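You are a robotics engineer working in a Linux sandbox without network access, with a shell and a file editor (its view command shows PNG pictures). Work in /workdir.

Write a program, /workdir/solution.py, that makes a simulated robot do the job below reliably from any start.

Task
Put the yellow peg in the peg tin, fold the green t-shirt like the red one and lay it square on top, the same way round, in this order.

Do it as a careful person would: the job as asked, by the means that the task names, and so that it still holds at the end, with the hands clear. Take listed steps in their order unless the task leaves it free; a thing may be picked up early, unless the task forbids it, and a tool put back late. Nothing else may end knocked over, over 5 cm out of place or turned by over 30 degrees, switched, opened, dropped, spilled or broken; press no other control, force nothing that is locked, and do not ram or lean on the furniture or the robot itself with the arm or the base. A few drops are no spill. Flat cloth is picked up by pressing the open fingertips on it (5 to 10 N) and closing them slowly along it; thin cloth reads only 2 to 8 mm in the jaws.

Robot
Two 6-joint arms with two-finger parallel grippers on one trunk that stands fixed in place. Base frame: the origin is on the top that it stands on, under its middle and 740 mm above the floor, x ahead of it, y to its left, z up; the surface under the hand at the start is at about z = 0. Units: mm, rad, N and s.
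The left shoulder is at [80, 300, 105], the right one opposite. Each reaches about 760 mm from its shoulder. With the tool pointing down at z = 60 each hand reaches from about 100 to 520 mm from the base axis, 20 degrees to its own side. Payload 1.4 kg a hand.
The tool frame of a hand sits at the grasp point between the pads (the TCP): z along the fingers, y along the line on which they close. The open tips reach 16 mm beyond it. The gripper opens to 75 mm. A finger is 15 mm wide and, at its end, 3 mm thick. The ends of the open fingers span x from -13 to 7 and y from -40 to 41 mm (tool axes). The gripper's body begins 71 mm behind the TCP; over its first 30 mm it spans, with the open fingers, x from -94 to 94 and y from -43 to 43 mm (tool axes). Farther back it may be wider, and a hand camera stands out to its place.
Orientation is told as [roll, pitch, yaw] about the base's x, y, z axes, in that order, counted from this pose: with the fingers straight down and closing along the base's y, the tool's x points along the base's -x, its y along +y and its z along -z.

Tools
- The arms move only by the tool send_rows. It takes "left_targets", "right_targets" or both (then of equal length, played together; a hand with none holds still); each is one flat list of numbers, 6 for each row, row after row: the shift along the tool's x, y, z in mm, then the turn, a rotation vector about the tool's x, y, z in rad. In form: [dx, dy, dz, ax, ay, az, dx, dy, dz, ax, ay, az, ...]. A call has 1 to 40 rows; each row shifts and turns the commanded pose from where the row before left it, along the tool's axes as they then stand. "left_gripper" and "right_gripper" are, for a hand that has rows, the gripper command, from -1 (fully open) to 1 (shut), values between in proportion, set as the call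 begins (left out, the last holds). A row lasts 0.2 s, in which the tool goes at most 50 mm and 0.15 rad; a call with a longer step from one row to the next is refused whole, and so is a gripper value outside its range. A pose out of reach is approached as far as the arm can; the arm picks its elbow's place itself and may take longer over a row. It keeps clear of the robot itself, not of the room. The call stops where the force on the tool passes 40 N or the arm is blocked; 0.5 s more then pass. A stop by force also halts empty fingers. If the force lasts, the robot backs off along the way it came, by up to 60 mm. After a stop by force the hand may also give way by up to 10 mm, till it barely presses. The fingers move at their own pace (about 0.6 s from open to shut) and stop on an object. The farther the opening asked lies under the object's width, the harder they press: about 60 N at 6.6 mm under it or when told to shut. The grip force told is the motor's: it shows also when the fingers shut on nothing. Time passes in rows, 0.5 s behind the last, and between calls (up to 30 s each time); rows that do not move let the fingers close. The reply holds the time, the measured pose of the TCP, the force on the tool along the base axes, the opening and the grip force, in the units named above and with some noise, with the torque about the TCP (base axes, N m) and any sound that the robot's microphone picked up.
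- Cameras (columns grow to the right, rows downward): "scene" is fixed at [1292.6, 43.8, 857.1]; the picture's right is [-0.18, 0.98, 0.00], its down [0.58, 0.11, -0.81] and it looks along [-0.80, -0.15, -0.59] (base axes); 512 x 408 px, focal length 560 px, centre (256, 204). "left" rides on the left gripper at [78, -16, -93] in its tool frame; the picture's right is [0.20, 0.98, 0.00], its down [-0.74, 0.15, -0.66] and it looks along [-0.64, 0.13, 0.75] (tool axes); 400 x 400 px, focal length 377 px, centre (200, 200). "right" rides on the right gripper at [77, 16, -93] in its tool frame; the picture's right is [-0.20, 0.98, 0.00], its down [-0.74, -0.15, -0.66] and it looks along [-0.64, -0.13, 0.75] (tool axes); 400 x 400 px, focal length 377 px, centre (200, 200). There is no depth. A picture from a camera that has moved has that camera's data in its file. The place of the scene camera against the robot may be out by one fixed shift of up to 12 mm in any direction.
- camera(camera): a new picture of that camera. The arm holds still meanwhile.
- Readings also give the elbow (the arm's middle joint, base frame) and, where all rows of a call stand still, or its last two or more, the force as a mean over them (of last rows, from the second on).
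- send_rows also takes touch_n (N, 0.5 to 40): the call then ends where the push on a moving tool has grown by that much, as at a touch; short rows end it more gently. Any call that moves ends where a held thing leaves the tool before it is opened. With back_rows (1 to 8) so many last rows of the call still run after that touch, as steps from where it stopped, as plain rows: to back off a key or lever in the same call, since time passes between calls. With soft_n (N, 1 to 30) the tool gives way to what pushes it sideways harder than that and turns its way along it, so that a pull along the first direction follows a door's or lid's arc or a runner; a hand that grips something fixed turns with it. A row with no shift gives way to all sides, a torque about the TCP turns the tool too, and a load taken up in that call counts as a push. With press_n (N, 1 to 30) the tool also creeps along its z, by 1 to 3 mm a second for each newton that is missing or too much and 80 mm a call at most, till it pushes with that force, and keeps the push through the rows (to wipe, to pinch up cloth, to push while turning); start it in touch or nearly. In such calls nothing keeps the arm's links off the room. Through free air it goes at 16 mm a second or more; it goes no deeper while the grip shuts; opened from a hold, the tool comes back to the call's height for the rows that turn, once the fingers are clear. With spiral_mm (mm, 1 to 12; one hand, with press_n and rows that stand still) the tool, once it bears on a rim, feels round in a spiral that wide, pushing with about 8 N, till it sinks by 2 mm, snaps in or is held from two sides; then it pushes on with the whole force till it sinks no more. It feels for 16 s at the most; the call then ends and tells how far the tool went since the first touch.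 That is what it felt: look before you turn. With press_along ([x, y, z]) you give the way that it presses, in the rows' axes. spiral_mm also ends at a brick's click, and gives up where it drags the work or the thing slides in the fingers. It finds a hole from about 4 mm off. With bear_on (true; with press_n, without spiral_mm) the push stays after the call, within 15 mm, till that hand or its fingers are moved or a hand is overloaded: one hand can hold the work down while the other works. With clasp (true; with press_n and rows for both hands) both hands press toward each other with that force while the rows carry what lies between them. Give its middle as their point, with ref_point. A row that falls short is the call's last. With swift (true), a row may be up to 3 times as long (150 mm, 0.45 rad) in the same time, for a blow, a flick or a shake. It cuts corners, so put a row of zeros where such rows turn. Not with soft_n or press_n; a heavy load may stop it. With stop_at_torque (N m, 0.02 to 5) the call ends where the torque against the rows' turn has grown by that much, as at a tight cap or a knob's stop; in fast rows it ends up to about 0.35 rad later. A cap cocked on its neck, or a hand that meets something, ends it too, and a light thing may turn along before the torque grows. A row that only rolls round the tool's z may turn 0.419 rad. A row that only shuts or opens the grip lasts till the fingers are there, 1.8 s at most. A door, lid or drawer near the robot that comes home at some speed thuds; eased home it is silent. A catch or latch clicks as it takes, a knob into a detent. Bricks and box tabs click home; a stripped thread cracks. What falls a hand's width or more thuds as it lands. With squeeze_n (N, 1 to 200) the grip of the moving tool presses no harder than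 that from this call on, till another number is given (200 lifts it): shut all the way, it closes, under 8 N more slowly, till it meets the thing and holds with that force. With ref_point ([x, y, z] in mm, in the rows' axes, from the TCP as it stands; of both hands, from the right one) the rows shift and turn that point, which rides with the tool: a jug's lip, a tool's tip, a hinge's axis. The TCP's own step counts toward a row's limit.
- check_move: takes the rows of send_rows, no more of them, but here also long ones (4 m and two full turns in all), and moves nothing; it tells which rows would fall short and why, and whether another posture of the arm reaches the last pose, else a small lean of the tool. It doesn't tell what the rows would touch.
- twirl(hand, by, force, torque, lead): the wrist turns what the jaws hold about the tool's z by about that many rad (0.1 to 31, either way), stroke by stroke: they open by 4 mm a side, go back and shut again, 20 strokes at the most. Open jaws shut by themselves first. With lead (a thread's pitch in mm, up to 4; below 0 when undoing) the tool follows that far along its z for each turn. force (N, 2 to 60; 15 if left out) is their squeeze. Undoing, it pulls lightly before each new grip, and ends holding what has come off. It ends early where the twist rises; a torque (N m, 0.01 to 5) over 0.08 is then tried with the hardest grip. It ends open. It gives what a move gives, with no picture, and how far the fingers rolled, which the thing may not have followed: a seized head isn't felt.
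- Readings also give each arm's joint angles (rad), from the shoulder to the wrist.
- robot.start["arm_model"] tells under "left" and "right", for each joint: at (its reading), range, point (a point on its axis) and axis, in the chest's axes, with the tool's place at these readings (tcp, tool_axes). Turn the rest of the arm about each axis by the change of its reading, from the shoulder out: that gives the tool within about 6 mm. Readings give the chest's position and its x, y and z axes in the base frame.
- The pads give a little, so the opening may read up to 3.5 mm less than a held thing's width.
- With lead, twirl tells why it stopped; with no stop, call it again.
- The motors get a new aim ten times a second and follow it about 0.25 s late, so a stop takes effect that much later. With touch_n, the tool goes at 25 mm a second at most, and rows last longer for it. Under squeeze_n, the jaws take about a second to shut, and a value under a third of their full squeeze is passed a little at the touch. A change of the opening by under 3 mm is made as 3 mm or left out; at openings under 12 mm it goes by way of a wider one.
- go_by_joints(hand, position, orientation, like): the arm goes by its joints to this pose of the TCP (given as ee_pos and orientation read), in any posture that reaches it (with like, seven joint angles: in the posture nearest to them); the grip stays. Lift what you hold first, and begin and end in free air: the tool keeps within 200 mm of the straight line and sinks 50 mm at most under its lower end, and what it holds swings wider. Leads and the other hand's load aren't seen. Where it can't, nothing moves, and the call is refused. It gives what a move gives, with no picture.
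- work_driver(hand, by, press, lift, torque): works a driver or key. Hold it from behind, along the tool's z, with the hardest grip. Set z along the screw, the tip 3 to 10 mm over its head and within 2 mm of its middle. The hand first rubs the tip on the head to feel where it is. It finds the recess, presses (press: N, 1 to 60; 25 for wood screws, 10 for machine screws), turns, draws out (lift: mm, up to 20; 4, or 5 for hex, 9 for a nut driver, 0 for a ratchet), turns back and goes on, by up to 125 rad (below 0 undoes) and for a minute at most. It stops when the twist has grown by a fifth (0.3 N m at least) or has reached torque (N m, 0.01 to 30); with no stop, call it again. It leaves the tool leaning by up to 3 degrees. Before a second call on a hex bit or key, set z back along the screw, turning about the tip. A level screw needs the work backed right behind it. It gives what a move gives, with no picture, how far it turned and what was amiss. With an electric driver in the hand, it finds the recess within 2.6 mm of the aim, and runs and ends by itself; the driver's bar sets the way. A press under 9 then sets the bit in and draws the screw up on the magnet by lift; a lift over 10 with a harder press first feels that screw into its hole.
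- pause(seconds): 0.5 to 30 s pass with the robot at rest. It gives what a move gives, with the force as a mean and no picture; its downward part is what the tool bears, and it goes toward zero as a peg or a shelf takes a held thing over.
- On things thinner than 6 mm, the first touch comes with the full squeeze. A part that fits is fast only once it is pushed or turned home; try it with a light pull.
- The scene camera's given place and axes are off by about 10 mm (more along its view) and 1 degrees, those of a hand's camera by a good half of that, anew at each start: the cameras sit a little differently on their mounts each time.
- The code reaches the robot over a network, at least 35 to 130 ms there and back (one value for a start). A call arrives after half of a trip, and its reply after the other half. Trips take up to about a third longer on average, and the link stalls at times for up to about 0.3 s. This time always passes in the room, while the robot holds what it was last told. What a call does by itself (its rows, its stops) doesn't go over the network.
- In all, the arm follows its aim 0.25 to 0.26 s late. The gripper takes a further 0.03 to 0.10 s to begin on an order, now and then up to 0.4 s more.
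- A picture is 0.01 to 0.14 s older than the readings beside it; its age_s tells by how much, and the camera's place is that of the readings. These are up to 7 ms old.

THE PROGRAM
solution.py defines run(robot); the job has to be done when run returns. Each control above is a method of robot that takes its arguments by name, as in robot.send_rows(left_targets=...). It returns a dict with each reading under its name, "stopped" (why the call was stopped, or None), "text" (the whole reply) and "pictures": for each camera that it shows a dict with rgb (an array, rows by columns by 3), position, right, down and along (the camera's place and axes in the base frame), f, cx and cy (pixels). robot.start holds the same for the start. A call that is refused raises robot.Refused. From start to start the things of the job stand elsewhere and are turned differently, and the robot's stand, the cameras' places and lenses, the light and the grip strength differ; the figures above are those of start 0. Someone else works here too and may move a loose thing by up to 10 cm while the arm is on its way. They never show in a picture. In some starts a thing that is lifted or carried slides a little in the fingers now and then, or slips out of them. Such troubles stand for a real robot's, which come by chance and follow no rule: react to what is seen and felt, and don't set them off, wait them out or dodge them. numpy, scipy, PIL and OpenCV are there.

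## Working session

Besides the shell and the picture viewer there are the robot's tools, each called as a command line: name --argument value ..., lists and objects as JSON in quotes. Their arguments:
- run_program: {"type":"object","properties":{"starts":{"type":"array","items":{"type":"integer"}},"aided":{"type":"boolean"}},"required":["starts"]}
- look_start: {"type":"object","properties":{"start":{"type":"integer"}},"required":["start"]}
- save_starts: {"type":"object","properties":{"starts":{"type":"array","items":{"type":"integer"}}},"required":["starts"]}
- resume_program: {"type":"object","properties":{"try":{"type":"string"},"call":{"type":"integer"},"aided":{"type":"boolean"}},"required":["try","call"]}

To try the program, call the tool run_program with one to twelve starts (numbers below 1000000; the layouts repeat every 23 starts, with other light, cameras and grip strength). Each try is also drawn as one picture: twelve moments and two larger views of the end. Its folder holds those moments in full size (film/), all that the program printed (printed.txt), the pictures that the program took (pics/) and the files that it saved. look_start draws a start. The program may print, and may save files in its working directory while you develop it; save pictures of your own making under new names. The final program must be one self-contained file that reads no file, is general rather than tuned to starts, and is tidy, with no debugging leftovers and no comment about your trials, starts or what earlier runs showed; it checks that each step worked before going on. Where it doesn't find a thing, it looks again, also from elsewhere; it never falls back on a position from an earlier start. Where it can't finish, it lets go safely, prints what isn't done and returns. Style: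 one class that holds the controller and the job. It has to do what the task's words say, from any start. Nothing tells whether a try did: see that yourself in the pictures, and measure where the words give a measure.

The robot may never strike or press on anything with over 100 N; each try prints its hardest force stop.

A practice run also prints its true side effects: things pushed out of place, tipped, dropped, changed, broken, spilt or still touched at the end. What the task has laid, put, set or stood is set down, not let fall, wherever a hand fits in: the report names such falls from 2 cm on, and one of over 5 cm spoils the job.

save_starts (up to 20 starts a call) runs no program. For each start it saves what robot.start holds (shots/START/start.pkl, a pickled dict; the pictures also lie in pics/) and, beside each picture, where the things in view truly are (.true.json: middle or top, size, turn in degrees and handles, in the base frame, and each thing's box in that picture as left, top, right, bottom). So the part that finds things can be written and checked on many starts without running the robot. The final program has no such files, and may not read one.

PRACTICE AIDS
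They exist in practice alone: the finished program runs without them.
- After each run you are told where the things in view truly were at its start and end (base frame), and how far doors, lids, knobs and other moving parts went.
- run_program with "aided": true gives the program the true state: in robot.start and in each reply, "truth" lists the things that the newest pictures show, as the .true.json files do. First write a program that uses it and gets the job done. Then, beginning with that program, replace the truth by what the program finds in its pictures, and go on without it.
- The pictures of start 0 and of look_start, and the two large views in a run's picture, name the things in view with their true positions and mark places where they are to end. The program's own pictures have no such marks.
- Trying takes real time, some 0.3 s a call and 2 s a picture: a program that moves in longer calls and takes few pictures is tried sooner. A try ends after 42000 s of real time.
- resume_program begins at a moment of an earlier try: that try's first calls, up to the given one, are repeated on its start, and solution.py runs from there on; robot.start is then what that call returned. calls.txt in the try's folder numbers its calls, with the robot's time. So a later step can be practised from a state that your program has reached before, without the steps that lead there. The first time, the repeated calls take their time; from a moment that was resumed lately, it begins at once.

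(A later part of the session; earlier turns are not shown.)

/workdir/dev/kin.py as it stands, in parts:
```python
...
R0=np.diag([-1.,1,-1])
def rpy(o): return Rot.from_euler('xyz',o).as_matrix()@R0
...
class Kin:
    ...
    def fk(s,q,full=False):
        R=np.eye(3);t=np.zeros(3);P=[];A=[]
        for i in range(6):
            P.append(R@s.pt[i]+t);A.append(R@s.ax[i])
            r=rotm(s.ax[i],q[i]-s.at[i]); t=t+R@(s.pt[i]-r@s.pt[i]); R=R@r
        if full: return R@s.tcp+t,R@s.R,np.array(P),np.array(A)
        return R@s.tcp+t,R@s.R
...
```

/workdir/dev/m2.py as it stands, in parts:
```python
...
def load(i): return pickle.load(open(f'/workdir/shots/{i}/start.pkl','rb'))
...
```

```bash
cd /workdir/runs/003_start3; ls . pics film; head -c 6000 printed.txt | cut -c1-400; cat calls.txt | head -8
```

```text
.:
calls.txt
film
film.png
pics
printed.txt
solution.py

film:
00_0s.png
01_6s.png
02_11s.png
03_16s.png
04_23s.png
05_28s.png
06_28s.png
07_34s.png
08_40s.png
09_40s.png
10_43s.png
11_43s.png

pics:
000_left.json
000_left.png
000_right.json
000_right.png
000_scene.json
000_scene.png
025_left.json
025_left.png
032_left.json
032_left.png
039_left.json
039_left.png
042_left.json
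042_left.png
043_scene.json
043_scene.png
045_left.json
045_left.png
046_scene.json
046_scene.png
/workdir/runs/003_start3 ['.link', 'solution.py', 'printed.txt', 'pics'] True 3.13.15 (main, Aug  5 2026, 12:25:43) [GCC 15.3.0] 2
['Refused', 'start']
time: 1.0
left_ee_pos: [398.4, 295.0, 120.7]
left_orientation: [-0.007, 0.002, 0.0]
left_contact_force: [0.4, -0.7, 0.7]
left_mean force: [-0.18, 0.07, 0.14]
left_ft_torque: [0.0, 0.03, 0.0]
left_finger_gap: 74.9
left_gripper_force: 0.0
left_joint angles: [0.01, 0.435, 0.0, 1.312, 1.398, 1.564, 0.009]
left_elbow: [190.8, 298.8, 344.9]
right_ee_pos: [396.9, -295.4, 124.0]
right_orientation: [0.007, 0.017, 0.0]
right_contact_force: [0.4, 0.3, -0.5]
right_mean force: [-0.34, 0.1, -0.01]
right_ft_torque: [-0.04, -0.01, -0.01]
right_finger_gap: 74.9
right_gripper_force: 0.1
right_joint angles: [0.009, 0.443, 0.0, 1.286, 1.428, 1.564, 0.009]
right_elbow: [193.0, -299.1, 342.8]
left joints allow a turn about the tool's z of: [2.094, -2.094]
chest position: [0.2, -0.0, 105.0]
chest axes: [[1.0, 0.0, 0.0], [0.0, 1.0, 0.0], [0.0, 0.0, 1.0]]
[]
wall 2.7168407440185547
2.0 None [398.4, 295.0, 120.7] [-0.007, 0.002, 0.0] [0.4, 0.6, -0.8] 74.9
3.0 None [398.4, 295.0, 120.7] [-0.007, 0.002, 0.0] [0.5, -0.2, -0.6] 74.9
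4.6 None [301.0, 296.0, 120.1] [-0.007, 0.012, -0.002] [4.7, -0.5, 2.1] 74.9
wall 4.920993328094482
5.7 None [300.5, 296.1, 119.8] [-0.007, 0.014, -0.002] [3.7, -0.1, 1.6] 74.9
7.3 None [296.0, 197.3, 122.0] [-0.016, 0.003, 0.0] [-1.7, 1.4, -0.4] 74.9
8.3 None [295.7, 196.7, 122.0] [-0.016, 0.003, 0.0] [-3.7, 1.8, -2.4] 74.9
9.1 None [295.9, 197.0, 122.1] [-0.016, 0.002, 0.0] [-0.3, 0.1, -1.1] 74.9
9.9 None [296.2, 197.6, 122.0] [-0.016, 0.002, 0.002] [-0.4, -0.4, -0.9] 74.9
10.7 None [296.5, 198.8, 122.1] [-0.016, 0.002, 0.0] [-2.6, 1.0, -2.1] 74.9
11.6 None [297.4, 201.4, 122.0] [-0.016, 0.002, 0.0] [-0.2, -0.9, -0.1] 74.9
12.4 None [298.1, 202.8, 122.0] [-0.016, 0.002, 0.002] [-1.6, -0.6, 0.2] 74.9
13.2 None [298.2, 203.0, 121.9] [-0.016, 0.0, 0.002] [0.8, -1.7, 1.5] 74.9
14.0 None [298.4, 203.4, 120.3] [-0.014, 0.002, 0.002] [0.2, -1.0, 2.0] 74.9
14.8 None [298.6, 203.1, 118.8] [-0.016, 0.0, 0.002] [1.2, 0.0, 1.8] 74.9
15.6 None [297.6, 203.5, 115.8] [-0.014, 0.004, 0.002] [1.4, -1.4, 1.9] 74.9
16.4 None [298.1, 203.2, 115.6] [-0.016, 0.0, 0.002] [2.2, -0.9, 2.3] 74.9
17.5 None [297.5, 196.4, 121.2] [-0.016, 0.0, 0.0] [-1.9, 1.6, -0.7] 74.9
19.1 None [299.5, 293.3, 119.5] [-0.007, 0.009, 0.0] [3.6, -0.4, 1.3] 74.9
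20.7 None [396.8, 294.2, 121.5] [-0.007, -0.007, 0.002] [-6.8, -0.6, -2.4] 74.9
left hand would fall short: row 1 (row 1: joint 4 at its end (1 is at the shoulder); short by 249.0 mm and 0.0 rad; no clear posture reaches the last pose from here)
taken
wall 0.9691224098205566
22.5 None [298.5, 144.4, 119.4] [-0.012, 0.016, -0.001] [4.6, -2.5, 1.9] 74.9
time: 28.0
left_ee_pos: [300.1, 141.7, 19.3]
left_orientation: [-0.019, 0.0, -0.002]
left_contact_force: [-0.8, -0.1, -0.4]
left_ft_torque: [-0.01, 0.03, -0.07]
left_finger_gap: 74.9
left_gripper_force: 0.0
left_joint angles: [0.499, 0.272, 0.0, 1.944, 0.915, 1.555, 0.497]
left_elbow: [140.0, 256.0, 358.9]
right_ee_pos: [396.8, -295.3, 124.0]
right_orientation: [0.007, 0.017, 0.0]
right_contact_force: [-0.7, 0.2, -0.1]
right_ft_torque: [0.03, 0.0, 0.01]
right_finger_gap: 74.9
right_gripper_force: 0.1
right_joint angles: [0.009, 0.443, 0.0, 1.286, 1.428, 1.564, 0.01]
right_elbow: [193.0, -299.1, 342.8]
left joints allow a turn about the tool's z of: [2.618, -1.571]
chest position: [0.2, -0.0, 105.0]
chest axes: [[1.0, 0.0, 0.0], [0.0, 1.0, 0.0], [0.0, 0.0, 1.0]]
stopped in row 12 (left hand): the force on the tool changed by as much as was asked; the commanded pose now lies on the row's line, as far along as the tool got
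29.0 None [300.3, 141.8, 19.4] [-0.019, -0.002, -0.002] [-0.7, -0.2, 0.7] 74.9
time: 30.6
left_ee_pos: [300.8, 141.1, 17.7]
left_orientation: [-0.019, -0.005, -0.002]
left_contact_force: [0.9, 0.4, 7.9]
left_mean force: [0.78, -0.13, 5.37]
left_ft_torque: [0.07, 0.09, -0.04]
left_finger_gap: 74.9
left_gripper_force: 0.2
left_joint angles: [0.501, 0.274, 0.0, 1.948, 0.906, 1.555, 0.499]
left_elbow: [140.0, 256.0, 358.9]
right_ee_pos: [396.8, -295.3, 124.0]
right_orientation: [0.007, 0.017, 0.0]
right_contact_force: [0.5, -1.3, 0.0]
right_mean force: [0.06, -0.07, -0.08]
right_ft_torque: [0.03, 0.01, 0.04]
right_finger_gap: 74.9
right_gripper_force: 0.0
right_joint angles: [0.009, 0.443, 0.0, 1.286, 1.428, 1.564, 0.009]
right_elbow: [193.0, -299.1, 342.8]
left joints allow a turn about the tool's z of: [2.618, -1.571]
chest position: [0.2, -0.0, 105.0]
chest axes: [[1.0, 0.0, 0.0001], [0.0, 1.0, 0.0], [-0.0001, 0.0, 1.0]]
32.3 None [300.8, 141.1, 17.5] [-0.019, -0.005, -0.002] [0.8, 0.0, 9.1] 58.2
33.8 None [300.7, 141.0, 17.5] [-0.019, -0.005, -0.002] [-0.1, -0.2, 9.4] 44.8
35.7 None [300.7, 141.0, 17.5] [-0.019, -0.005, -0.002] [1.2, 0.0, 8.1] 30.1
37.1 None [300.7, 140.8, 17.5] [-0.019, -0.005, -0.002] [1.0, 0.6, 10.0] 15.0
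38.5 None [300.7, 140.9, 17.5] [-0.019, -0.005, -0.002] [0.5, 0.1, 8.6] 4.8
time: 38.5
left_ee_pos: [300.7, 140.9, 17.5]
left_orientation: [-0.019, -0.005, -0.002]
left_contact_force: [0.5, 0.1, 8.6]
left_mean force: [0.76, 0.57, 9.64]
left_ft_torque: [-0.04, 0.0, 0.05]
left_finger_gap: 4.8
left_gripper_force: 36.3
left_joint angles: [0.501, 0.274, 0.0, 1.948, 0.906, 1.555, 0.501]
left_elbow: [140.0, 256.0, 358.9]
right_ee_pos: [396.8, -295.3, 124.0]
right_orientation: [0.007, 0.017, 0.0]
right_contact_force: [0.7, -0.4, 0.1]
right_mean force: [0.1, 0.15, 0.26]
right_ft_torque: [0.01, -0.02, -0.01]
right_finger_gap: 74.9
right_gripper_force: 0.0
right_joint angles: [0.009, 0.443, 0.0, 1.286, 1.428, 1.564, 0.009]
right_elbow: [193.0, -299.1, 342.8]
left joints allow a turn about the tool's z of: [2.618, -1.571]
chest position: [0.2, -0.0, 105.0]
chest axes: [[1.0, 0.0, 0.0001], [0.0, 1.0, 0.0001], [-0.0001, -0.0001, 1.0]]
40.2 None [297.3, 143.2, 45.7] [-0.009, 0.02, -0.002] [0.7, -0.5, -3.2] 4.5
wall 47.34668231010437
42.5 None [299.3, 142.5,
1 1.0 s send_rows
2 2.0 s send_rows
3 3.0 s send_rows
4 4.6 s send_rows
5 5.7 s send_rows
6 7.3 s send_rows
7 8.3 s send_rows
8 9.1 s send_rows
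```

View /workdir/runs/003_start3/film.png

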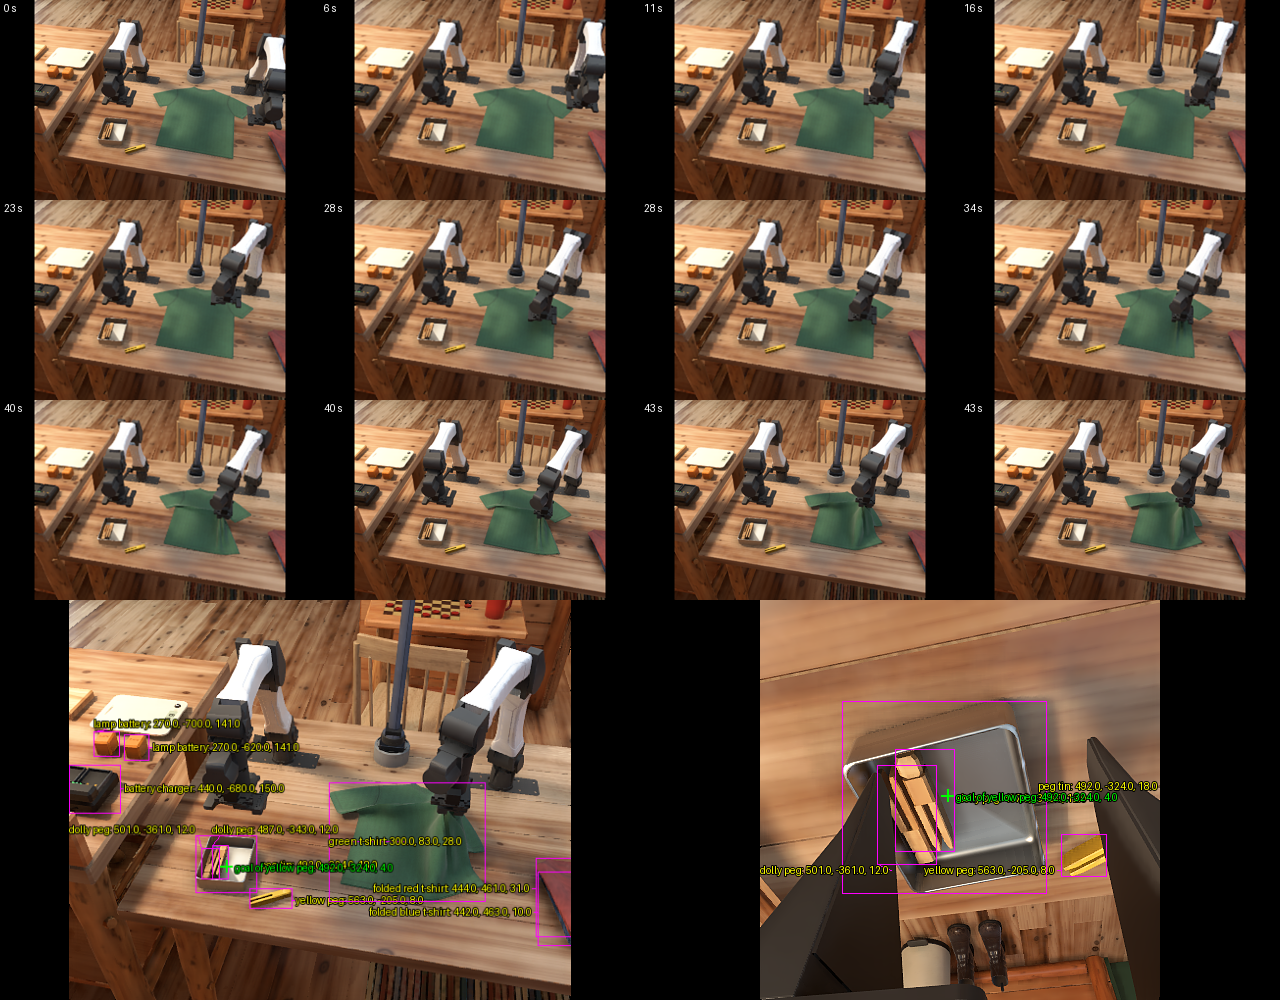

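```bash
cd /workdir; which gcc g++ cc clang tcc rustc go as ld; python3 -m pip list 2>/dev/null; lscpu | head -20; ls -la --time-style=full-iso runs/003_start3 runs/003_start3/pics | cut -c30-; cat > dev/tile.py <<'E'
import sys,cv2,numpy as np,os
out,cols,h=sys.argv[1],int(sys.argv[2]),int(sys.argv[3])
ims=[]
for f in sys.argv[4:]:
    im=cv2.imread(f); s=h/im.shape[0]; im=cv2.resize(im,None,fx=s,fy=s,interpolation=cv2.INTER_AREA if s<1 else cv2.INTER_CUBIC)
    cv2.putText(im,os.path.basename(f)[:-4],(3,14),0,0.5,(0,255,255),1); ims.append(im)
rows=[np.hstack(ims[i:i+cols]) for i in range(0,len(ims),cols)]
W=max(r.shape[1] for r in rows)
cv2.imwrite(out,np.vstack([np.pad(r,((0,0),(0,W-r.shape[1]),(0,0))) for r in rows]))
E
cd runs/003_start3/pics; python3 /workdir/dev/tile.py /workdir/view/t.png 3 400 032_left.png 039_left.png 042_left.png 045_left.png 043_scene.png 046_scene.png
```

```text
096 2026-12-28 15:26:53.200776861 +0000 .
096 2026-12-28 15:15:48.896748842 +0000 ..
742 1970-01-01 00:00:00.000000000 +0000 calls.txt
096 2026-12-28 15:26:53.192776861 +0000 film
940 1970-01-01 00:00:00.000000000 +0000 film.png
096 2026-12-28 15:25:10.833747562 +0000 pics
054 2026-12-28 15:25:01.598953956 +0000 printed.txt
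064 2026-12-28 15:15:48.902253617 +0000 solution.py



96 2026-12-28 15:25:10.833747562 +0000 .
96 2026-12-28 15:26:53.200776861 +0000 ..
96 1970-01-01 00:00:00.000000000 +0000 000_left.json
73 1970-01-01 00:00:00.000000000 +0000 000_left.png
95 1970-01-01 00:00:00.000000000 +0000 000_right.json
67 1970-01-01 00:00:00.000000000 +0000 000_right.png
94 1970-01-01 00:00:00.000000000 +0000 000_scene.json
55 1970-01-01 00:00:00.000000000 +0000 000_scene.png
95 1970-01-01 00:00:00.000000000 +0000 025_left.json
72 1970-01-01 00:00:00.000000000 +0000 025_left.png
96 1970-01-01 00:00:00.000000000 +0000 032_left.json
76 1970-01-01 00:00:00.000000000 +0000 032_left.png
94 1970-01-01 00:00:00.000000000 +0000 039_left.json
23 1970-01-01 00:00:00.000000000 +0000 039_left.png
95 1970-01-01 00:00:00.000000000 +0000 042_left.json
07 1970-01-01 00:00:00.000000000 +0000 042_left.png
94 1970-01-01 00:00:00.000000000 +0000 043_scene.json
25 1970-01-01 00:00:00.000000000 +0000 043_scene.png
95 1970-01-01 00:00:00.000000000 +0000 045_left.json
17 1970-01-01 00:00:00.000000000 +0000 045_left.png
94 1970-01-01 00:00:00.000000000 +0000 046_scene.json
85 1970-01-01 00:00:00.000000000 +0000 046_scene.pngwhich: no gcc in (/usr/local/sbin:/usr/local/bin:/usr/sbin:/usr/bin:/sbin:/bin)
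which: no g++ in (/usr/local/sbin:/usr/local/bin:/usr/sbin:/usr/bin:/sbin:/bin)
which: no cc in (/usr/local/sbin:/usr/local/bin:/usr/sbin:/usr/bin:/sbin:/bin)
which: no clang in (/usr/local/sbin:/usr/local/bin:/usr/sbin:/usr/bin:/sbin:/bin)
which: no tcc in (/usr/local/sbin:/usr/local/bin:/usr/sbin:/usr/bin:/sbin:/bin)
which: no rustc in (/usr/local/sbin:/usr/local/bin:/usr/sbin:/usr/bin:/sbin:/bin)
which: no go in (/usr/local/sbin:/usr/local/bin:/usr/sbin:/usr/bin:/sbin:/bin)
which: no as in (/usr/local/sbin:/usr/local/bin:/usr/sbin:/usr/bin:/sbin:/bin)
which: no ld in (/usr/local/sbin:/usr/local/bin:/usr/sbin:/usr/bin:/sbin:/bin)
bash: lscpu: command not found
```

View /workdir/view/t.png

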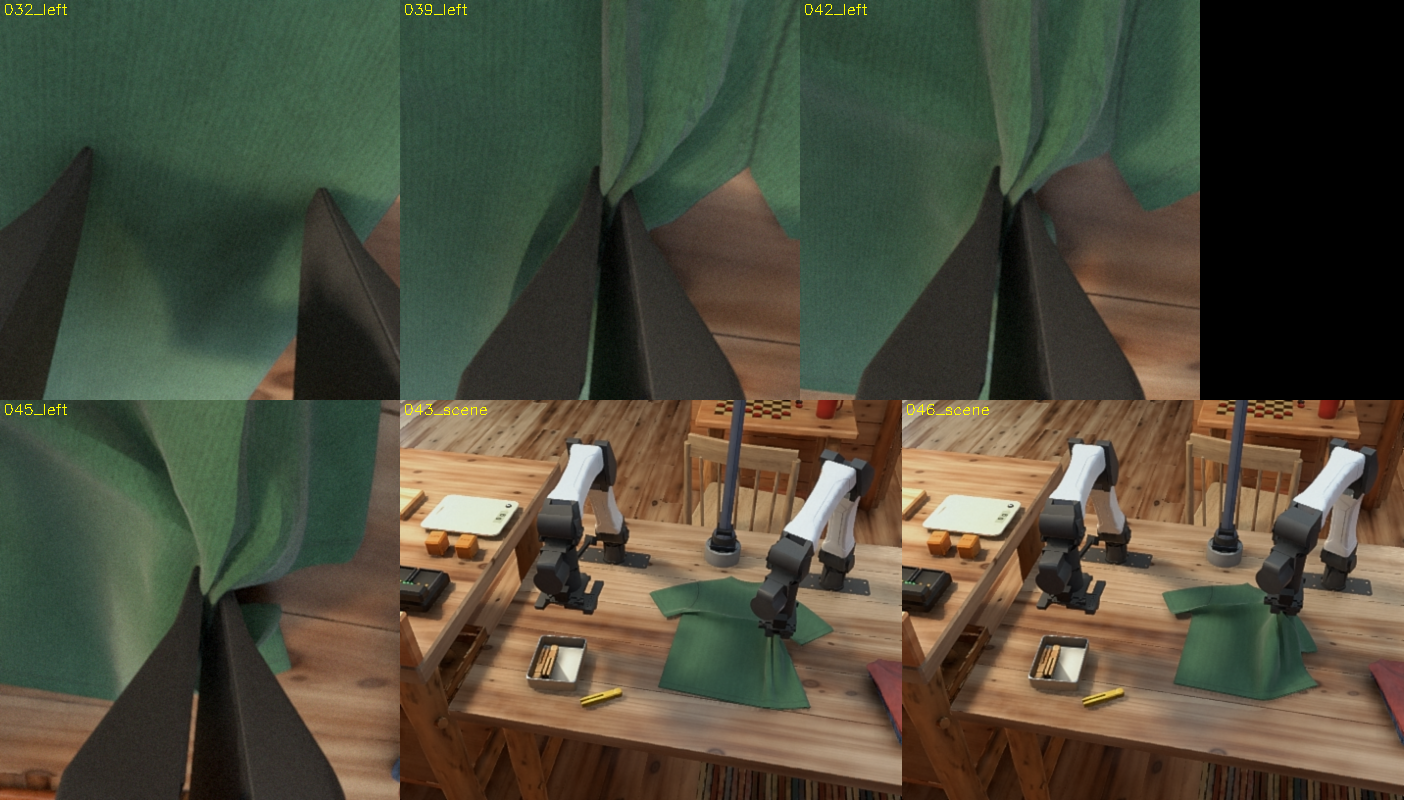

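```bash
cd /workdir; cat > dev/views.py <<'E'
import sys; sys.path.insert(0,'/workdir/dev')
from kin import *
st=pickle.load(open('/workdir/shots/0/start.pkl','rb'))
k=Kin(st,'left')
pic=st['pictures']['left']; R=rpy(st['left_orientation']); p=np.array(st['left_ee_pos'])
cp=R.T@(pic['position']-p); cR=R.T@np.array([pic['right'],pic['down'],pic['along']]).T
print(cp,cR.T)
from scipy.optimize import minimize
for tgt in ([350,100,0],[250,300,0],[500,300,0],[550,100,0],[450,500,0]):
  for maxang in (10,25,40):
    best=None
    for s in range(12):
        rng=np.random.default_rng(s)
        q0=k.at+rng.normal(0,[.5,.3,.3,.2,.6,1.2])
        def geo(q):
            p,R=k.fk(q); c=p+R@cp; d=R@cR@np.array([0,-0.12,1]); d/=np.linalg.norm(d)
            v=np.array(tgt)-c; return p,R,c,d,v
        def f(q):
            p,R,c,d,v=geo(q); n=np.linalg.norm(v)
            ang=np.degrees(np.arccos(-v[2]/n))
            return -c[2]+3000*np.sum((v/n-d)**2)*10+2*max(0,ang-maxang)**2
        r=minimize(f,q0,bounds=[(a+.06,b-.06) for a,b in k.rng],method='L-BFGS-B')
        if best is None or r.fun<best.fun: best=r
    p,R,c,d,v=geo(best.x)
    print(tgt,maxang,'cam',c.round(),'tcp',p.round(),'q',best.x.round(2),'z',R[:,2].round(2))
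E
python3 dev/views.py
```

```text
[ 77.4745822  -15.75406066 -93.38286077] [[ 2.03373973e-01  9.79124407e-01  5.97356210e-05]
 [-7.37178089e-01  1.53197494e-01 -6.58042456e-01]
 [-6.44320862e-01  1.33774310e-01  7.53010791e-01]]
[350, 100, 0] 10 cam [271. 144. 476.] tcp [287. 144. 355.] q [ 0.13 -0.32  1.47  1.48  0.99  2.  ] z [ 0.34 -0.6  -0.73]
[350, 100, 0] 25 cam [176. 151. 489.] tcp [214. 151. 373.] q [ 0.17 -0.6   1.57  1.48  1.02  2.  ] z [ 0.45 -0.61 -0.65]
[350, 100, 0] 40 cam [176. 151. 489.] tcp [214. 151. 373.] q [ 0.17 -0.6   1.57  1.48  1.02  2.  ] z [ 0.45 -0.61 -0.65]
[250, 300, 0] 10 cam [236. 238. 359.] tcp [231. 266. 240.] q [-0.37 -0.82  2.03  1.48  1.22  2.  ] z [ 0.5  -0.17 -0.85]
[250, 300, 0] 25 cam [230. 230. 359.] tcp [228. 261. 241.] q [-0.33 -0.83  2.03  1.48  1.24  2.  ] z [ 0.51 -0.17 -0.84]
[250, 300, 0] 40 cam [230. 230. 359.] tcp [228. 261. 241.] q [-0.33 -0.83  2.03  1.48  1.24  2.  ] z [ 0.51 -0.17 -0.84]
[500, 300, 0] 10 cam [400. 302. 493.] tcp [416. 310. 372.] q [-0.39  0.02  1.12  1.48  0.98  2.  ] z [ 0.6  -0.36 -0.72]
[500, 300, 0] 25 cam [253. 258. 535.] tcp [295. 275. 422.] q [-0.48 -0.46  1.36  1.48  0.92  2.  ] z [ 0.77 -0.27 -0.58]
[500, 300, 0] 40 cam [247. 254. 535.] tcp [290. 271. 422.] q [-0.48 -0.48  1.37  1.48  0.93  2.  ] z [ 0.77 -0.27 -0.57]
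[550, 100, 0] 10 cam [456. 143. 479.] tcp [475. 144. 358.] q [0.08 0.37 0.75 1.48 0.99 2.  ] z [ 0.39 -0.58 -0.71]
[550, 100, 0] 25 cam [296. 199. 564.] tcp [341. 190. 451.] q [-0.11 -0.16  1.06  1.48  0.85  2.  ] z [ 0.58 -0.6  -0.55]
[550, 100, 0] 40 cam [222. 195. 572.] tcp [278. 188. 463.] q [-0.14 -0.38  1.19  1.48  0.84  2.  ] z [ 0.65 -0.58 -0.49]
[450, 500, 0] 10 cam [361. 456. 493.] tcp [371. 470. 372.] q [-0.86  0.01  1.13  1.48  0.98  2.  ] z [ 0.69 -0.04 -0.72]
[450, 500, 0] 25 cam [250. 350. 535.] tcp [280. 384. 421.] q [-0.96 -0.47  1.37  1.48  0.93  2.  ] z [ 0.81  0.11 -0.58]
[450, 500, 0] 40 cam [247. 344. 535.] tcp [277. 379. 421.] q [-0.95 -0.49  1.38  1.48  0.93  2.  ] z [ 0.81  0.11 -0.57]
```

```bash
cd /workdir; cat > dev/outline.py <<'E'
import pickle,json,numpy as np,cv2
st=pickle.load(open('shots/25/start.pkl','rb')); pic=st['pictures']['scene']
T=[t for t in json.load(open('shots/25/pics/000_scene.true.json'))['things'] if t['name']=='green t-shirt'][0]
c=np.array(T['own_corners'])[:,:2]; neck=np.array(T['neck'][:2]); e=(c[0]+c[1])/2-neck; e/=np.linalg.norm(e); n=np.array([-e[1],e[0]])
print([( (q-neck)@e,(q-neck)@n) for q in c])
s=1.5
U,V=np.meshgrid(np.arange(-60,480,1/s),np.arange(-300,300,1/s),indexing='ij')
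P=np.dstack([neck[0]+U*e[0]+V*n[0],neck[1]+U*e[1]+V*n[1],U*0+3])-pic['position']
z=P@pic['along']; x=P@pic['right']/z*pic['f']+pic['cx']; y=P@pic['down']/z*pic['f']+pic['cy']
im=cv2.remap(pic['rgb'][:,:,::-1],x.astype('f4'),y.astype('f4'),cv2.INTER_CUBIC)
g=((im[...,1].astype(int)-im[...,2])>5).astype('u1')
cs=max(cv2.findContours(g,cv2.RETR_EXTERNAL,cv2.CHAIN_APPROX_NONE)[0],key=len)
print([(round(p[1]/s-60),round(p[0]/s-300)) for p in cv2.approxPolyDP(cs,3.5,True)[:,0]])
cv2.imwrite('view/t.png',im)
E
python3 dev/outline.py
```

```text
[(np.float64(434.04920199782396), np.float64(166.5001208559688)), (np.float64(434.965182232955), np.float64(-166.5001208559688)), (np.float64(88.45423205283402), np.float64(-252.4952451669999)), (np.float64(87.5486083781504), np.float64(252.50790318532458))]
[(91, -269), (99, -272), (108, -268), (183, -217), (171, -184), (174, -180), (432, -174), (428, 150), (174, 148), (169, 151), (182, 181), (179, 189), (99, 237), (93, 237), (87, 233), (33, 138), (0, 55), (-15, 34), (-3, 9), (1, -15), (-2, -45), (-15, -69), (0, -91), (37, -179)]
```

View /workdir/view/t.png

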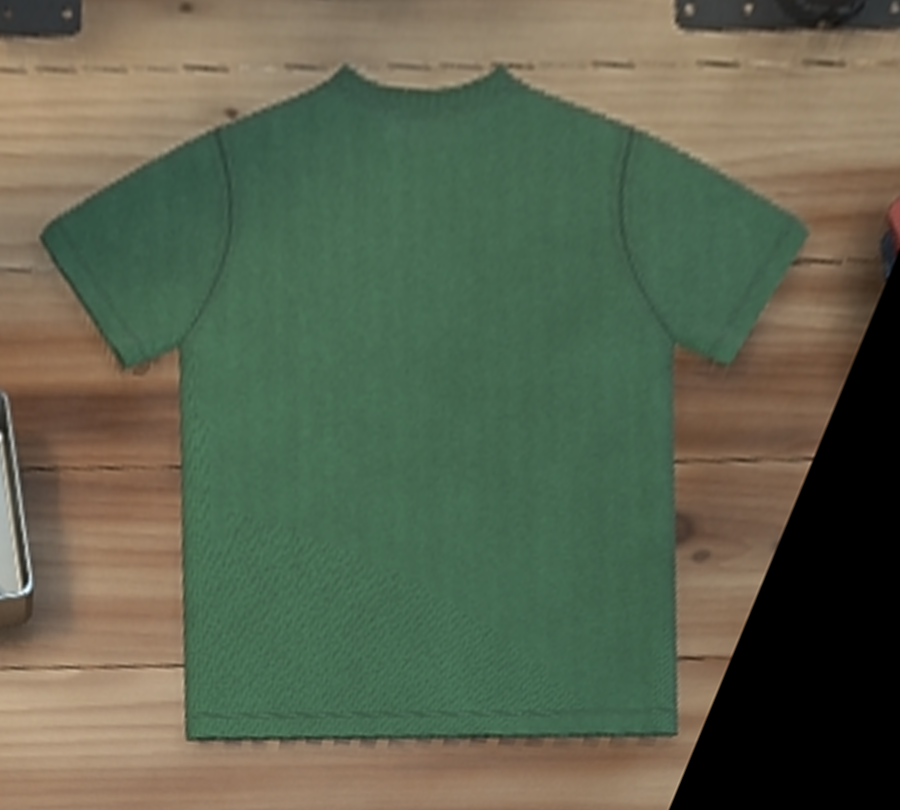

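```bash
cd /workdir; cat > dev/base.py <<'E'
import os,sys,time,pickle,numpy as np
from scipy.spatial.transform import Rotation as Rot
from scipy.optimize import minimize
from kin import Kin,rpy,R0
SIDES=('left','right'); SG={'left':1,'right':-1}
TIP=np.array([-3.,0,16])
def pose(tip,yaw=0,pitch=0,roll=0):
    R=rpy(np.radians([roll,pitch,yaw])); return np.array(tip,float)-R@TIP,R
def gcmd(gap): return float(np.clip(1-gap/37.5,-1,1))
class Base:
    def __init__(s,robot):
        s.robot=robot; s.r=robot.start; s.log=[]; s.t0=time.time(); s.n=0
        s.kin={h:Kin(s.r,h) for h in SIDES}
        s.cmd={h:s.meas(h) for h in SIDES}
        s.cp={'left':np.array([78,-16,-93.]),'right':np.array([77,16,-93.])}
        s.cR={'left':np.array([[.2034,.9791,0],[-.7372,.1532,-.658],[-.6443,.1338,.753]]).T,'right':np.array([[-.2034,.9791,0],[-.7372,-.1532,-.658],[-.6443,-.1338,.753]]).T}
        s.truth=s.r.get('truth')
        s.start=int(os.getcwd().split('start')[-1].split('_')[0])
    def meas(s,h): return np.array(s.r[h+'_ee_pos']),rpy(s.r[h+'_orientation'])
    def tip(s,h): p,R=s.meas(h); return p+R@TIP
    def q(s,h): return np.array(s.r[h+'_joint angles'])[[0,1,3,4,5,6]]
    def thing(s,name):
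        tr=s.truth
        if isinstance(tr,dict): tr=tr.get('things',tr)
        for t in tr:
            if t['name']==name: return t
    def note(s,tag):
        s.log.append(dict(tag=tag,cmd=dict(s.cmd),r={k:v for k,v in s.r.items() if k not in('pictures','arm_model')},wall=time.time()-s.t0))
        pickle.dump(s.log,open('log.pkl','wb'))
    def play(s,paths,gap={},tag='',**o):
        n=max(len(p) for p in paths.values())
        for a in range(0,n,40):
            kw=dict(o)
            for h,P in paths.items():
                P=list(P)+[P[-1]]*(n-len(P)); rows=[]; p,R=s.cmd[h]
                for pp,RR in P[a:a+40]:
                    rows+=list(R.T@(pp-p))+list(Rot.from_matrix(R.T@RR).as_rotvec()); p,R=pp,RR
                s.cmd[h]=(p,R); kw[h+'_targets']=[float(v) for v in rows]
                if h in gap and a==0: kw[h+'_gripper']=gcmd(gap[h])
            s.r=s.robot.send_rows(**kw); s.n+=1; s.note(tag)
            for h in paths:
                p,R=s.meas(h)
                print(f"#{s.n} t={s.r['time']} w={time.time()-s.t0:.0f} {tag} {h} tip",s.tip(h).round(1),'err',(p-s.cmd[h][0]).round(1),np.degrees(Rot.from_matrix(R@s.cmd[h][1].T).as_rotvec()).round(1),'F',s.r[h+'_contact_force'],'gap',s.r[h+'_finger_gap'],s.r['stopped'] or '',flush=True)
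    def line(s,a,b,step=40,turn=0.13):
        rv=Rot.from_matrix(a[1].T@b[1]).as_rotvec()
        n=max(1,int(np.ceil(max(np.linalg.norm(b[0]-a[0])/step,np.linalg.norm(rv)/turn))))
        ta,tb=a[0]+a[1]@TIP,b[0]+b[1]@TIP; out=[]
        for k in range(1,n+1):
            R=a[1]@Rot.from_rotvec(rv*k/n).as_matrix(); out.append((ta+(tb-ta)*k/n-R@TIP,R))
        return out
    def through(s,h,poses,step=40,turn=0.13):
        out=[];a=s.cmd[h]
        for b in poses: out+=s.line(a,b,step,turn); a=b
        return out
    def jpath(s,h,q1,step=46,turn=0.14):
        k=s.kin[h]; q0=k.ik(*s.cmd[h],s.q(h),margin=0)[0]
        for n in range(1,200):
            P=[s.cmd[h]]+[k.fk(q0+(q1-q0)*i/n) for i in range(1,n+1)]
            if all(np.linalg.norm(a[0]-b[0])<step and Rot.from_matrix(a[1].T@b[1]).magnitude()<turn for a,b in zip(P,P[1:])): return P[1:]
    def ik(s,h,P):
        k=s.kin[h]; q,e=k.ik(*P,margin=0.04)
        return q if e<1 else None
    def view_q(s,h,tgt,maxang=20,rollsign=None):
        k=s.kin[h]; sg=SG[h]; best=None
        def f(q):
            p,R=k.fk(q); c=p+R@s.cp[h]; d=R@s.cR[h]@np.array([0,-0.15,1]); d/=np.linalg.norm(d)
            v=np.array(tgt)-c; n=np.linalg.norm(v)
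            return -c[2]+30000*np.sum((v/n-d)**2)+2*max(0,np.degrees(np.arccos(-v[2]/n))-maxang)**2
        az=np.arctan2(tgt[1]-300*sg,tgt[0]-60)
        rs=rollsign or 1
        q0=np.array([-sg*az-0.45*rs,-0.2,1.3,1.45,1.57-0.6*rs,2.0*rs])
        r=minimize(f,q0,bounds=[(a+.08,b-.08) for a,b in k.rng],method='L-BFGS-B',options=dict(maxiter=60))
        return r.x
    def shot(s,*cams):
        for c in cams:
            r=s.robot.camera(camera=c); s.n+=1; s.r=r; s.note('shot '+c)
            if 'truth' in r: s.truth=r['truth']
    def gshow(s):
        g=s.thing('green t-shirt')
        if g: print('   shirt',g['own_corners'],'neck',g['neck'],'top',g['top_z'],'open',g.get('lies_open'))
    def frame(s):
        g=s.thing('green t-shirt'); c=np.array(g['own_corners'])[:,:2]; s.o=np.array(g['neck'][:2])
        e=(c[0]+c[1])/2-s.o; s.e=e/np.linalg.norm(e); s.nv=np.array([-s.e[1],s.e[0]]); s.yaw=np.degrees(np.arctan2(e[1],e[0]))
    def W(s,u,v,z): return np.r_[s.o+u*s.e+v*s.nv,z]
E
cat > solution.py <<'E'
import sys; sys.path.insert(0,'/workdir/dev')
from base import *
class J(Base):
    def fold(s,h,a,b,peak,opening,own_press=False):
        for pitch in range(0,-61,-5):
            if all(s.ik(h,pose(s.W(*p),s.yaw,pitch)) is not None for p in (a+(0,),b+(0,),b+(peak,),a+(peak,))): break
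        pitch-=5 if pitch else 0
        print('pitch',pitch)
        P=lambda u,v,z: pose(s.W(u,v,z),s.yaw,pitch)
        path=s.jpath(h,s.ik(h,P(*a,50))); path+=s.line(path[-1],P(*a,12),25)
        s.play({h:path},{h:opening},'approach')
        s.shot(h)
        down=[float(v) for v in s.cmd[h][1].T@[0,0,-1]]
        if own_press:
            s.play({h:s.through(h,[P(*a,-14)],9)},tag='press')
            s.play({h:[s.cmd[h]]*5},{h:0},'close',squeeze_n=30)
        else:
            s.play({h:[s.cmd[h]]*8},tag='press',press_n=6,press_along=down)
            s.play({h:[s.cmd[h]]*5},{h:0},'close',press_n=6,press_along=down,squeeze_n=30)
        s.shot(h)
        if not own_press:
            s.play({h:s.through(h,[P(*a,12+45)],20)},tag='lift')
            s.cmd[h]=(s.meas(h)[0],s.cmd[h][1])
        else: s.play({h:s.through(h,[P(*a,20)],20)},tag='lift')
        a_,b_=np.array(a),np.array(b)
        arc=[P(*(a_+(b_-a_)*(1-np.cos(t))/2),18+(peak-18)*np.sin(t)) for t in np.linspace(0,np.pi,11)[2:]]
        s.play({h:s.through(h,arc[:4],25)},tag='arc1'); s.shot('right','scene')
        s.play({h:s.through(h,arc[4:],25)},tag='arc2'); s.shot('right',h)
        s.play({h:[s.cmd[h]]*2+s.through(h,[P(b[0],b[1]-10,50),P(b[0],b[1]+60,110)],30)},{h:40},'release',squeeze_n=200)
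        s.shot('right','scene',h); s.gshow()
    def go(s):
        s.frame(); k=(s.start-3)//23
        q=s.view_q('right',s.W(215,60,0),35,-1); print(q,s.kin['right'].fk(q)[0])
        s.play({'right':s.jpath('right',q)},tag='view'); s.shot('right'); s.gshow()
        F=94.5
        if k==0:
            s.fold('left',(128,205),(128,2*F-205),80,36); s.fold('left',(412,141),(412,2*F-141),45,36)
        if k==1:
            s.fold('left',(137,222),(137,2*F-222),90,45,True); s.fold('left',(418,159),(418,2*F-159),50,45,True)
        if k==2:
            s.fold('left',(418,159),(405,2*F-159),50,45); s.fold('left',(137,222),(137,2*F-222),90,45)
        if k==3:
            s.fold('left',(215,159),(215,2*F-159),60,45)
        s.play({'left':s.through('left',[pose([330,380,130],0,-15)])},tag='away'); s.shot('right','scene'); s.gshow()
def run(robot): J(robot).go()
E
cat > dev/fake.py <<'E'
"""kinematic stand-in, only to catch programming errors before a real try"""
import sys,os,pickle,json,numpy as np,importlib.util
sys.path.insert(0,'/workdir/dev')
from kin import *
class Fake:
    class Refused(Exception): pass
    def __init__(s,i):
        s.start=pickle.load(open(f'/workdir/shots/{i}/start.pkl','rb'))
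        T={}
        for c in ('scene','left','right'):
            for t in json.load(open(f'/workdir/shots/{i}/pics/000_{c}.true.json'))['things']: T[t['name']]=t
        s.start['truth']=list(T.values()); s.r=dict(s.start)
        s.k={h:Kin(s.start,h) for h in('left','right')}; s.q={h:s.k[h].at.copy() for h in s.k}
        s.c={h:(np.array(s.r[h+'_ee_pos']),rpy(s.r[h+'_orientation'])) for h in s.k}; s.trace=[]
    def send_rows(s,**kw):
        s.r=dict(s.r); m=3 if kw.get('swift') else 1
        rows={h:np.array(kw[h+'_targets']).reshape(-1,6) for h in s.k if h+'_targets' in kw}
        n=len(next(iter(rows.values()))); assert 1<=n<=40
        for i in range(n):
            for h,rr in rows.items():
                r=rr[i]; assert np.linalg.norm(r[:3])<=50*m and np.linalg.norm(r[3:])<=.15*m,r
                p,R=s.c[h]; s.c[h]=(p+R@r[:3],R@Rot.from_rotvec(r[3:]).as_matrix())
                s.q[h],e=s.k[h].ik(*s.c[h],s.q[h],margin=0)
                if e>2: print('   !! short',h,i,round(e),s.c[h][0].round(),s.q[h].round(2))
            s.trace.append({h:s.q[h].copy() for h in s.q})
        for h in rows:
            p,R=s.k[h].fk(s.q[h]); s.r[h+'_ee_pos']=list(p); s.r[h+'_orientation']=list(Rot.from_matrix(R@R0).as_euler('xyz'))
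            s.r[h+'_joint angles']=list(np.insert(s.q[h],2,0))
            if h+'_gripper' in kw: s.r[h+'_finger_gap']=max(4,37.5*(1-kw[h+'_gripper']))
        s.r['time']=round(s.r['time']+.2*n+.6,1); return s.r
    def camera(s,camera): return s.r
    def pause(s,seconds): return s.r
if __name__=='__main__':
    sp=importlib.util.spec_from_file_location('sol','/workdir/solution.py'); m=importlib.util.module_from_spec(sp); sp.loader.exec_module(m)
    for a in sys.argv[1:]:
        i=int(a); d=f'/tmp/fake/0_start{i}'; os.makedirs(d,exist_ok=True); os.chdir(d); print('=====',i)
        m.run(Fake(i if os.path.exists(f'/workdir/shots/{i}') else i%23))
E
python3 dev/fake.py 3 26 49 72 | cut -c1-110 | grep -v shirt | head -70
```

```text
===== 3
[ 1.56453628 -0.43907729  1.5242598   1.45589     2.33161589 -1.97949   ] [205.34653324 -95.82304543 383.76484
#1 t=6.0 w=0 view right tip [214.4 -89.2 372. ] err [-0. -0. -0.] [ 0. -0. -0.] F [-0.5, 1.4, 0.5] gap 74.9 
pitch 0
#3 t=8.0 w=0 approach left tip [226.8 255.2  12. ] err [-0.  0. -0.] [-0. -0.  0.] F [0.7, -0.5, 0.2] gap 36.0
#5 t=10.2 w=0 press left tip [226.8 255.2  12. ] err [-0.  0. -0.] [-0. -0.  0.] F [0.7, -0.5, 0.2] gap 36.0 
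#6 t=11.8 w=0 close left tip [226.8 255.2  12. ] err [-0.  0. -0.] [-0. -0.  0.] F [0.7, -0.5, 0.2] gap 4 
#8 t=13.0 w=0 lift left tip [226.8 255.2  57. ] err [-0.  0. -0.] [-0. -0.  0.] F [0.7, -0.5, 0.2] gap 4 
#9 t=15.0 w=0 arc1 left tip [223.7 144.8  80. ] err [-0.  0. -0.] [-0. -0.  0.] F [0.7, -0.5, 0.2] gap 4 
#12 t=17.2 w=0 arc2 left tip [220.5  34.3  18. ] err [ 0.  0. -0.] [-0. -0.  0.] F [0.7, -0.5, 0.2] gap 4 
#15 t=19.4 w=0 release left tip [222.2  94.3 110. ] err [-0.  0. -0.] [-0. -0.  0.] F [0.7, -0.5, 0.2] gap 40.
pitch -15
#19 t=22.0 w=0 approach left tip [508.9 183.1  12. ] err [-0.  0. -0.] [-0. -0. -0.] F [0.7, -0.5, 0.2] gap 36
#21 t=24.2 w=0 press left tip [508.9 183.1  12. ] err [-0.  0. -0.] [-0. -0. -0.] F [0.7, -0.5, 0.2] gap 36.0 
#22 t=25.8 w=0 close left tip [508.9 183.1  12. ] err [-0.  0. -0.] [-0. -0. -0.] F [0.7, -0.5, 0.2] gap 4 
#24 t=27.0 w=0 lift left tip [508.9 183.1  57. ] err [-0.  0. -0.] [-0. -0. -0.] F [0.7, -0.5, 0.2] gap 4 
#25 t=28.4 w=0 arc1 left tip [507.5 136.6  45. ] err [0. 0. 0.] [-0. -0. -0.] F [0.7, -0.5, 0.2] gap 4 
#28 t=30.0 w=0 arc2 left tip [506.1  90.2  18. ] err [-0.1  0.   0. ] [0. 0. 0.] F [0.7, -0.5, 0.2] gap 4 
#31 t=32.2 w=0 release left tip [507.9 150.1 110. ] err [-0.  0. -0.] [-0. -0. -0.] F [0.7, -0.5, 0.2] gap 40.
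#35 t=34.4 w=0 away left tip [330. 380. 130.] err [-0. -0. -0.] [ 0. -0.  0.] F [0.7, -0.5, 0.2] gap 40.0 
===== 26
[ 1.56484227 -0.43895584  1.52403562  1.45589     2.33191923 -1.97949   ] [205.2238839  -95.82622758 383.75556
#1 t=6.0 w=0 view right tip [214.3 -89.2 372. ] err [-0. -0. -0.] [ 0. -0. -0.] F [0.3, 0.1, -0.7] gap 75.1 
pitch 0
#3 t=8.0 w=0 approach left tip [236.3 272.   12. ] err [-0.  0. -0.] [-0. -0.  0.] F [0.5, -0.1, 0.0] gap 45.0
#5 t=9.2 w=0 press left tip [236.1 272.  -13.9] err [-0.2  0.   0.1] [0. 0. 0.] F [0.5, -0.1, 0.0] gap 45.0 
#6 t=10.8 w=0 close left tip [236.1 272.  -13.9] err [-0.2  0.   0.1] [0. 0. 0.] F [0.5, -0.1, 0.0] gap 4 
#8 t=11.8 w=0 lift left tip [236.3 272.   20. ] err [-0.  0. -0.] [-0. -0.  0.] F [0.5, -0.1, 0.0] gap 4 
#9 t=14.0 w=0 arc1 left tip [232.7 144.5  90. ] err [-0.  0. -0.] [-0. -0.  0.] F [0.5, -0.1, 0.0] gap 4 
#12 t=16.4 w=0 arc2 left tip [229.   17.1  18. ] err [-0.  0. -0.] [-0. -0.  0.] F [0.5, -0.1, 0.0] gap 4 
#15 t=18.6 w=0 release left tip [230.7  77.1 110. ] err [-0.  0. -0.] [-0. -0.  0.] F [0.5, -0.1, 0.0] gap 40.
pitch -20
#19 t=21.2 w=0 approach left tip [515.4 200.9  12. ] err [-0.  0. -0.] [-0. -0. -0.] F [0.5, -0.1, 0.0] gap 45
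#21 t=22.4 w=0 press left tip [515.3 200.9 -14. ] err [-0.1  0.   0. ] [0. 0. 0.] F [0.5, -0.1, 0.0] gap 45.0 
#22 t=24.0 w=0 close left tip [515.3 200.9 -14. ] err [-0.1  0.   0. ] [0. 0. 0.] F [0.5, -0.1, 0.0] gap 4 
#24 t=25.0 w=0 lift left tip [515.4 200.9  20. ] err [-0.  0. -0.] [-0. -0. -0.] F [0.5, -0.1, 0.0] gap 4 
#25 t=26.4 w=0 arc1 left tip [513.5 136.4  50. ] err [-0.  0. -0.] [-0. -0. -0.] F [0.5, -0.1, 0.0] gap 4 
#28 t=28.0 w=0 arc2 left tip [511.6  72.   18. ] err [-0.1  0.   0. ] [0. 0. 0.] F [0.5, -0.1, 0.0] gap 4 
#31 t=30.2 w=0 release left tip [513.4 131.9 110. ] err [-0.  0. -0.] [-0. -0. -0.] F [0.5, -0.1, 0.0] gap 40.
#35 t=32.4 w=0 away left tip [330. 380. 130.] err [-0.  0. -0.] [ 0. -0.  0.] F [0.5, -0.1, 0.0] gap 40.0 
===== 49
[ 1.56453628 -0.43907729  1.5242598   1.45589     2.33161589 -1.97949   ] [205.34653324 -95.82304543 383.76484
#1 t=6.0 w=0 view right tip [214.4 -89.2 372. ] err [-0. -0. -0.] [ 0. -0. -0.] F [-0.5, 1.4, 0.5] gap 74.9 
pitch -15
#3 t=7.8 w=0 approach left tip [515.4 200.9  12. ] err [-0.  0. -0.] [-0. -0. -0.] F [0.7, -0.5, 0.2] gap 45.0
#5 t=10.0 w=0 press left tip [515.4 200.9  12. ] err [-0.  0. -0.] [-0. -0. -0.] F [0.7, -0.5, 0.2] gap 45.0 
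#6 t=11.6 w=0 close left tip [515.4 200.9  12. ] err [-0.  0. -0.] [-0. -0. -0.] F [0.7, -0.5, 0.2] gap 4 
#8 t=12.8 w=0 lift left tip [515.4 200.9  57. ] err [-0.  0. -0.] [-0. -0. -0.] F [0.7, -0.5, 0.2] gap 4 
#9 t=14.2 w=0 arc1 left tip [507.  136.6  50. ] err [-0.  0. -0.] [-0. -0. -0.] F [0.7, -0.5, 0.2] gap 4 
#12 t=15.8 w=0 arc2 left tip [498.6  72.4  18. ] err [-0.1  0.   0. ] [0. 0. 0.] F [0.7, -0.5, 0.2] gap 4 
#15 t=18.0 w=0 release left tip [500.4 132.3 110. ] err [-0.  0. -0.] [-0. -0. -0.] F [0.7, -0.5, 0.2] gap 40.
pitch 0
#19 t=20.8 w=0 approach left tip [236.3 272.   12. ] err [ 0. -0.  0.] [-0. -0.  0.] F [0.7, -0.5, 0.2] gap 45
#21 t=23.0 w=0 press left tip [236.3 272.   12. ] err [ 0. -0.  0.] [-0. -0.  0.] F [0.7, -0.5, 0.2] gap 45.0 
#22 t=24.6 w=0 close left tip [236.3 272.   12. ] err [ 0. -0.  0.] [-0. -0.  0.] F [0.7, -0.5, 0.2] gap 4 
#24 t=25.8 w=0 lift left tip [236.3 272.   57. ] err [ 0. -0.  0.] [-0. -0.  0.] F [0.7, -0.5, 0.2] gap 4 
#25 t=27.8 w=0 arc1 left tip [232.7 144.5  90. ] err [-0.  0. -0.] [-0. -0.  0.] F [0.7, -0.5, 0.2] gap 4 
#28 t=30.2 w=0 arc2 left tip [229.   17.1  18. ] err [-0.  0. -0.] [-0. -0.  0.] F [0.7, -0.5, 0.2] gap 4 
#31 t=32.4 w=0 release left tip [230.7  77.1 110. ] err [-0.  0. -0.] [-0. -0.  0.] F [0.7, -0.5, 0.2] gap 40.
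#35 t=34.6 w=0 away left tip [330. 380. 130.] err [-0. -0. -0.] [ 0. -0. -0.] F [0.7, -0.5, 0.2] gap 40.0 
===== 72
[ 1.56453628 -0.43907729  1.5242598   1.45589     2.33161589 -1.97949   ] [205.34653324 -95.82304543 383.76484
#1 t=6.0 w=0 view right tip [214.4 -89.2 372. ] err [-0. -0. -0.] [ 0. -0. -0.] F [-0.5, 1.4, 0.5] gap 74.9 
pitch 0
#3 t=7.8 w=0 approach left tip [312.5 206.8  12. ] err [-0.  0. -0.] [-0. -0.  0.] F [0.7, -0.5, 0.2] gap 45.0
#5 t=10.0 w=0 press left tip [312.5 206.8  12. ] err [-0.  0. -0.] [-0. -0.  0.] F [0.7, -0.5, 0.2] gap 45.0 
#6 t=11.6 w=0 close left tip [312.5 206.8  12. ] err [-0.  0. -0.] [-0. -0.  0.] F [0.7, -0.5, 0.2] gap 4 
#8 t=12.8 w=0 lift left tip [312.5 206.8  57. ] err [-0.  0. -0.] [-0. -0.  0.] F [0.7, -0.5, 0.2] gap 4 
#9 t=14.2 w=0 arc1 left tip [310.6 142.3  60. ] err [-0.  0. -0.] [-0. -0.  0.] F [0.7, -0.5, 0.2] gap 4 
#12 t=15.8 w=0 arc2 left tip [308.6  78.   18. ] err [-0.2  0.2  0. ] [ 0.  0. -0.] F [0.7, -0.5, 0.2] gap 4 
```

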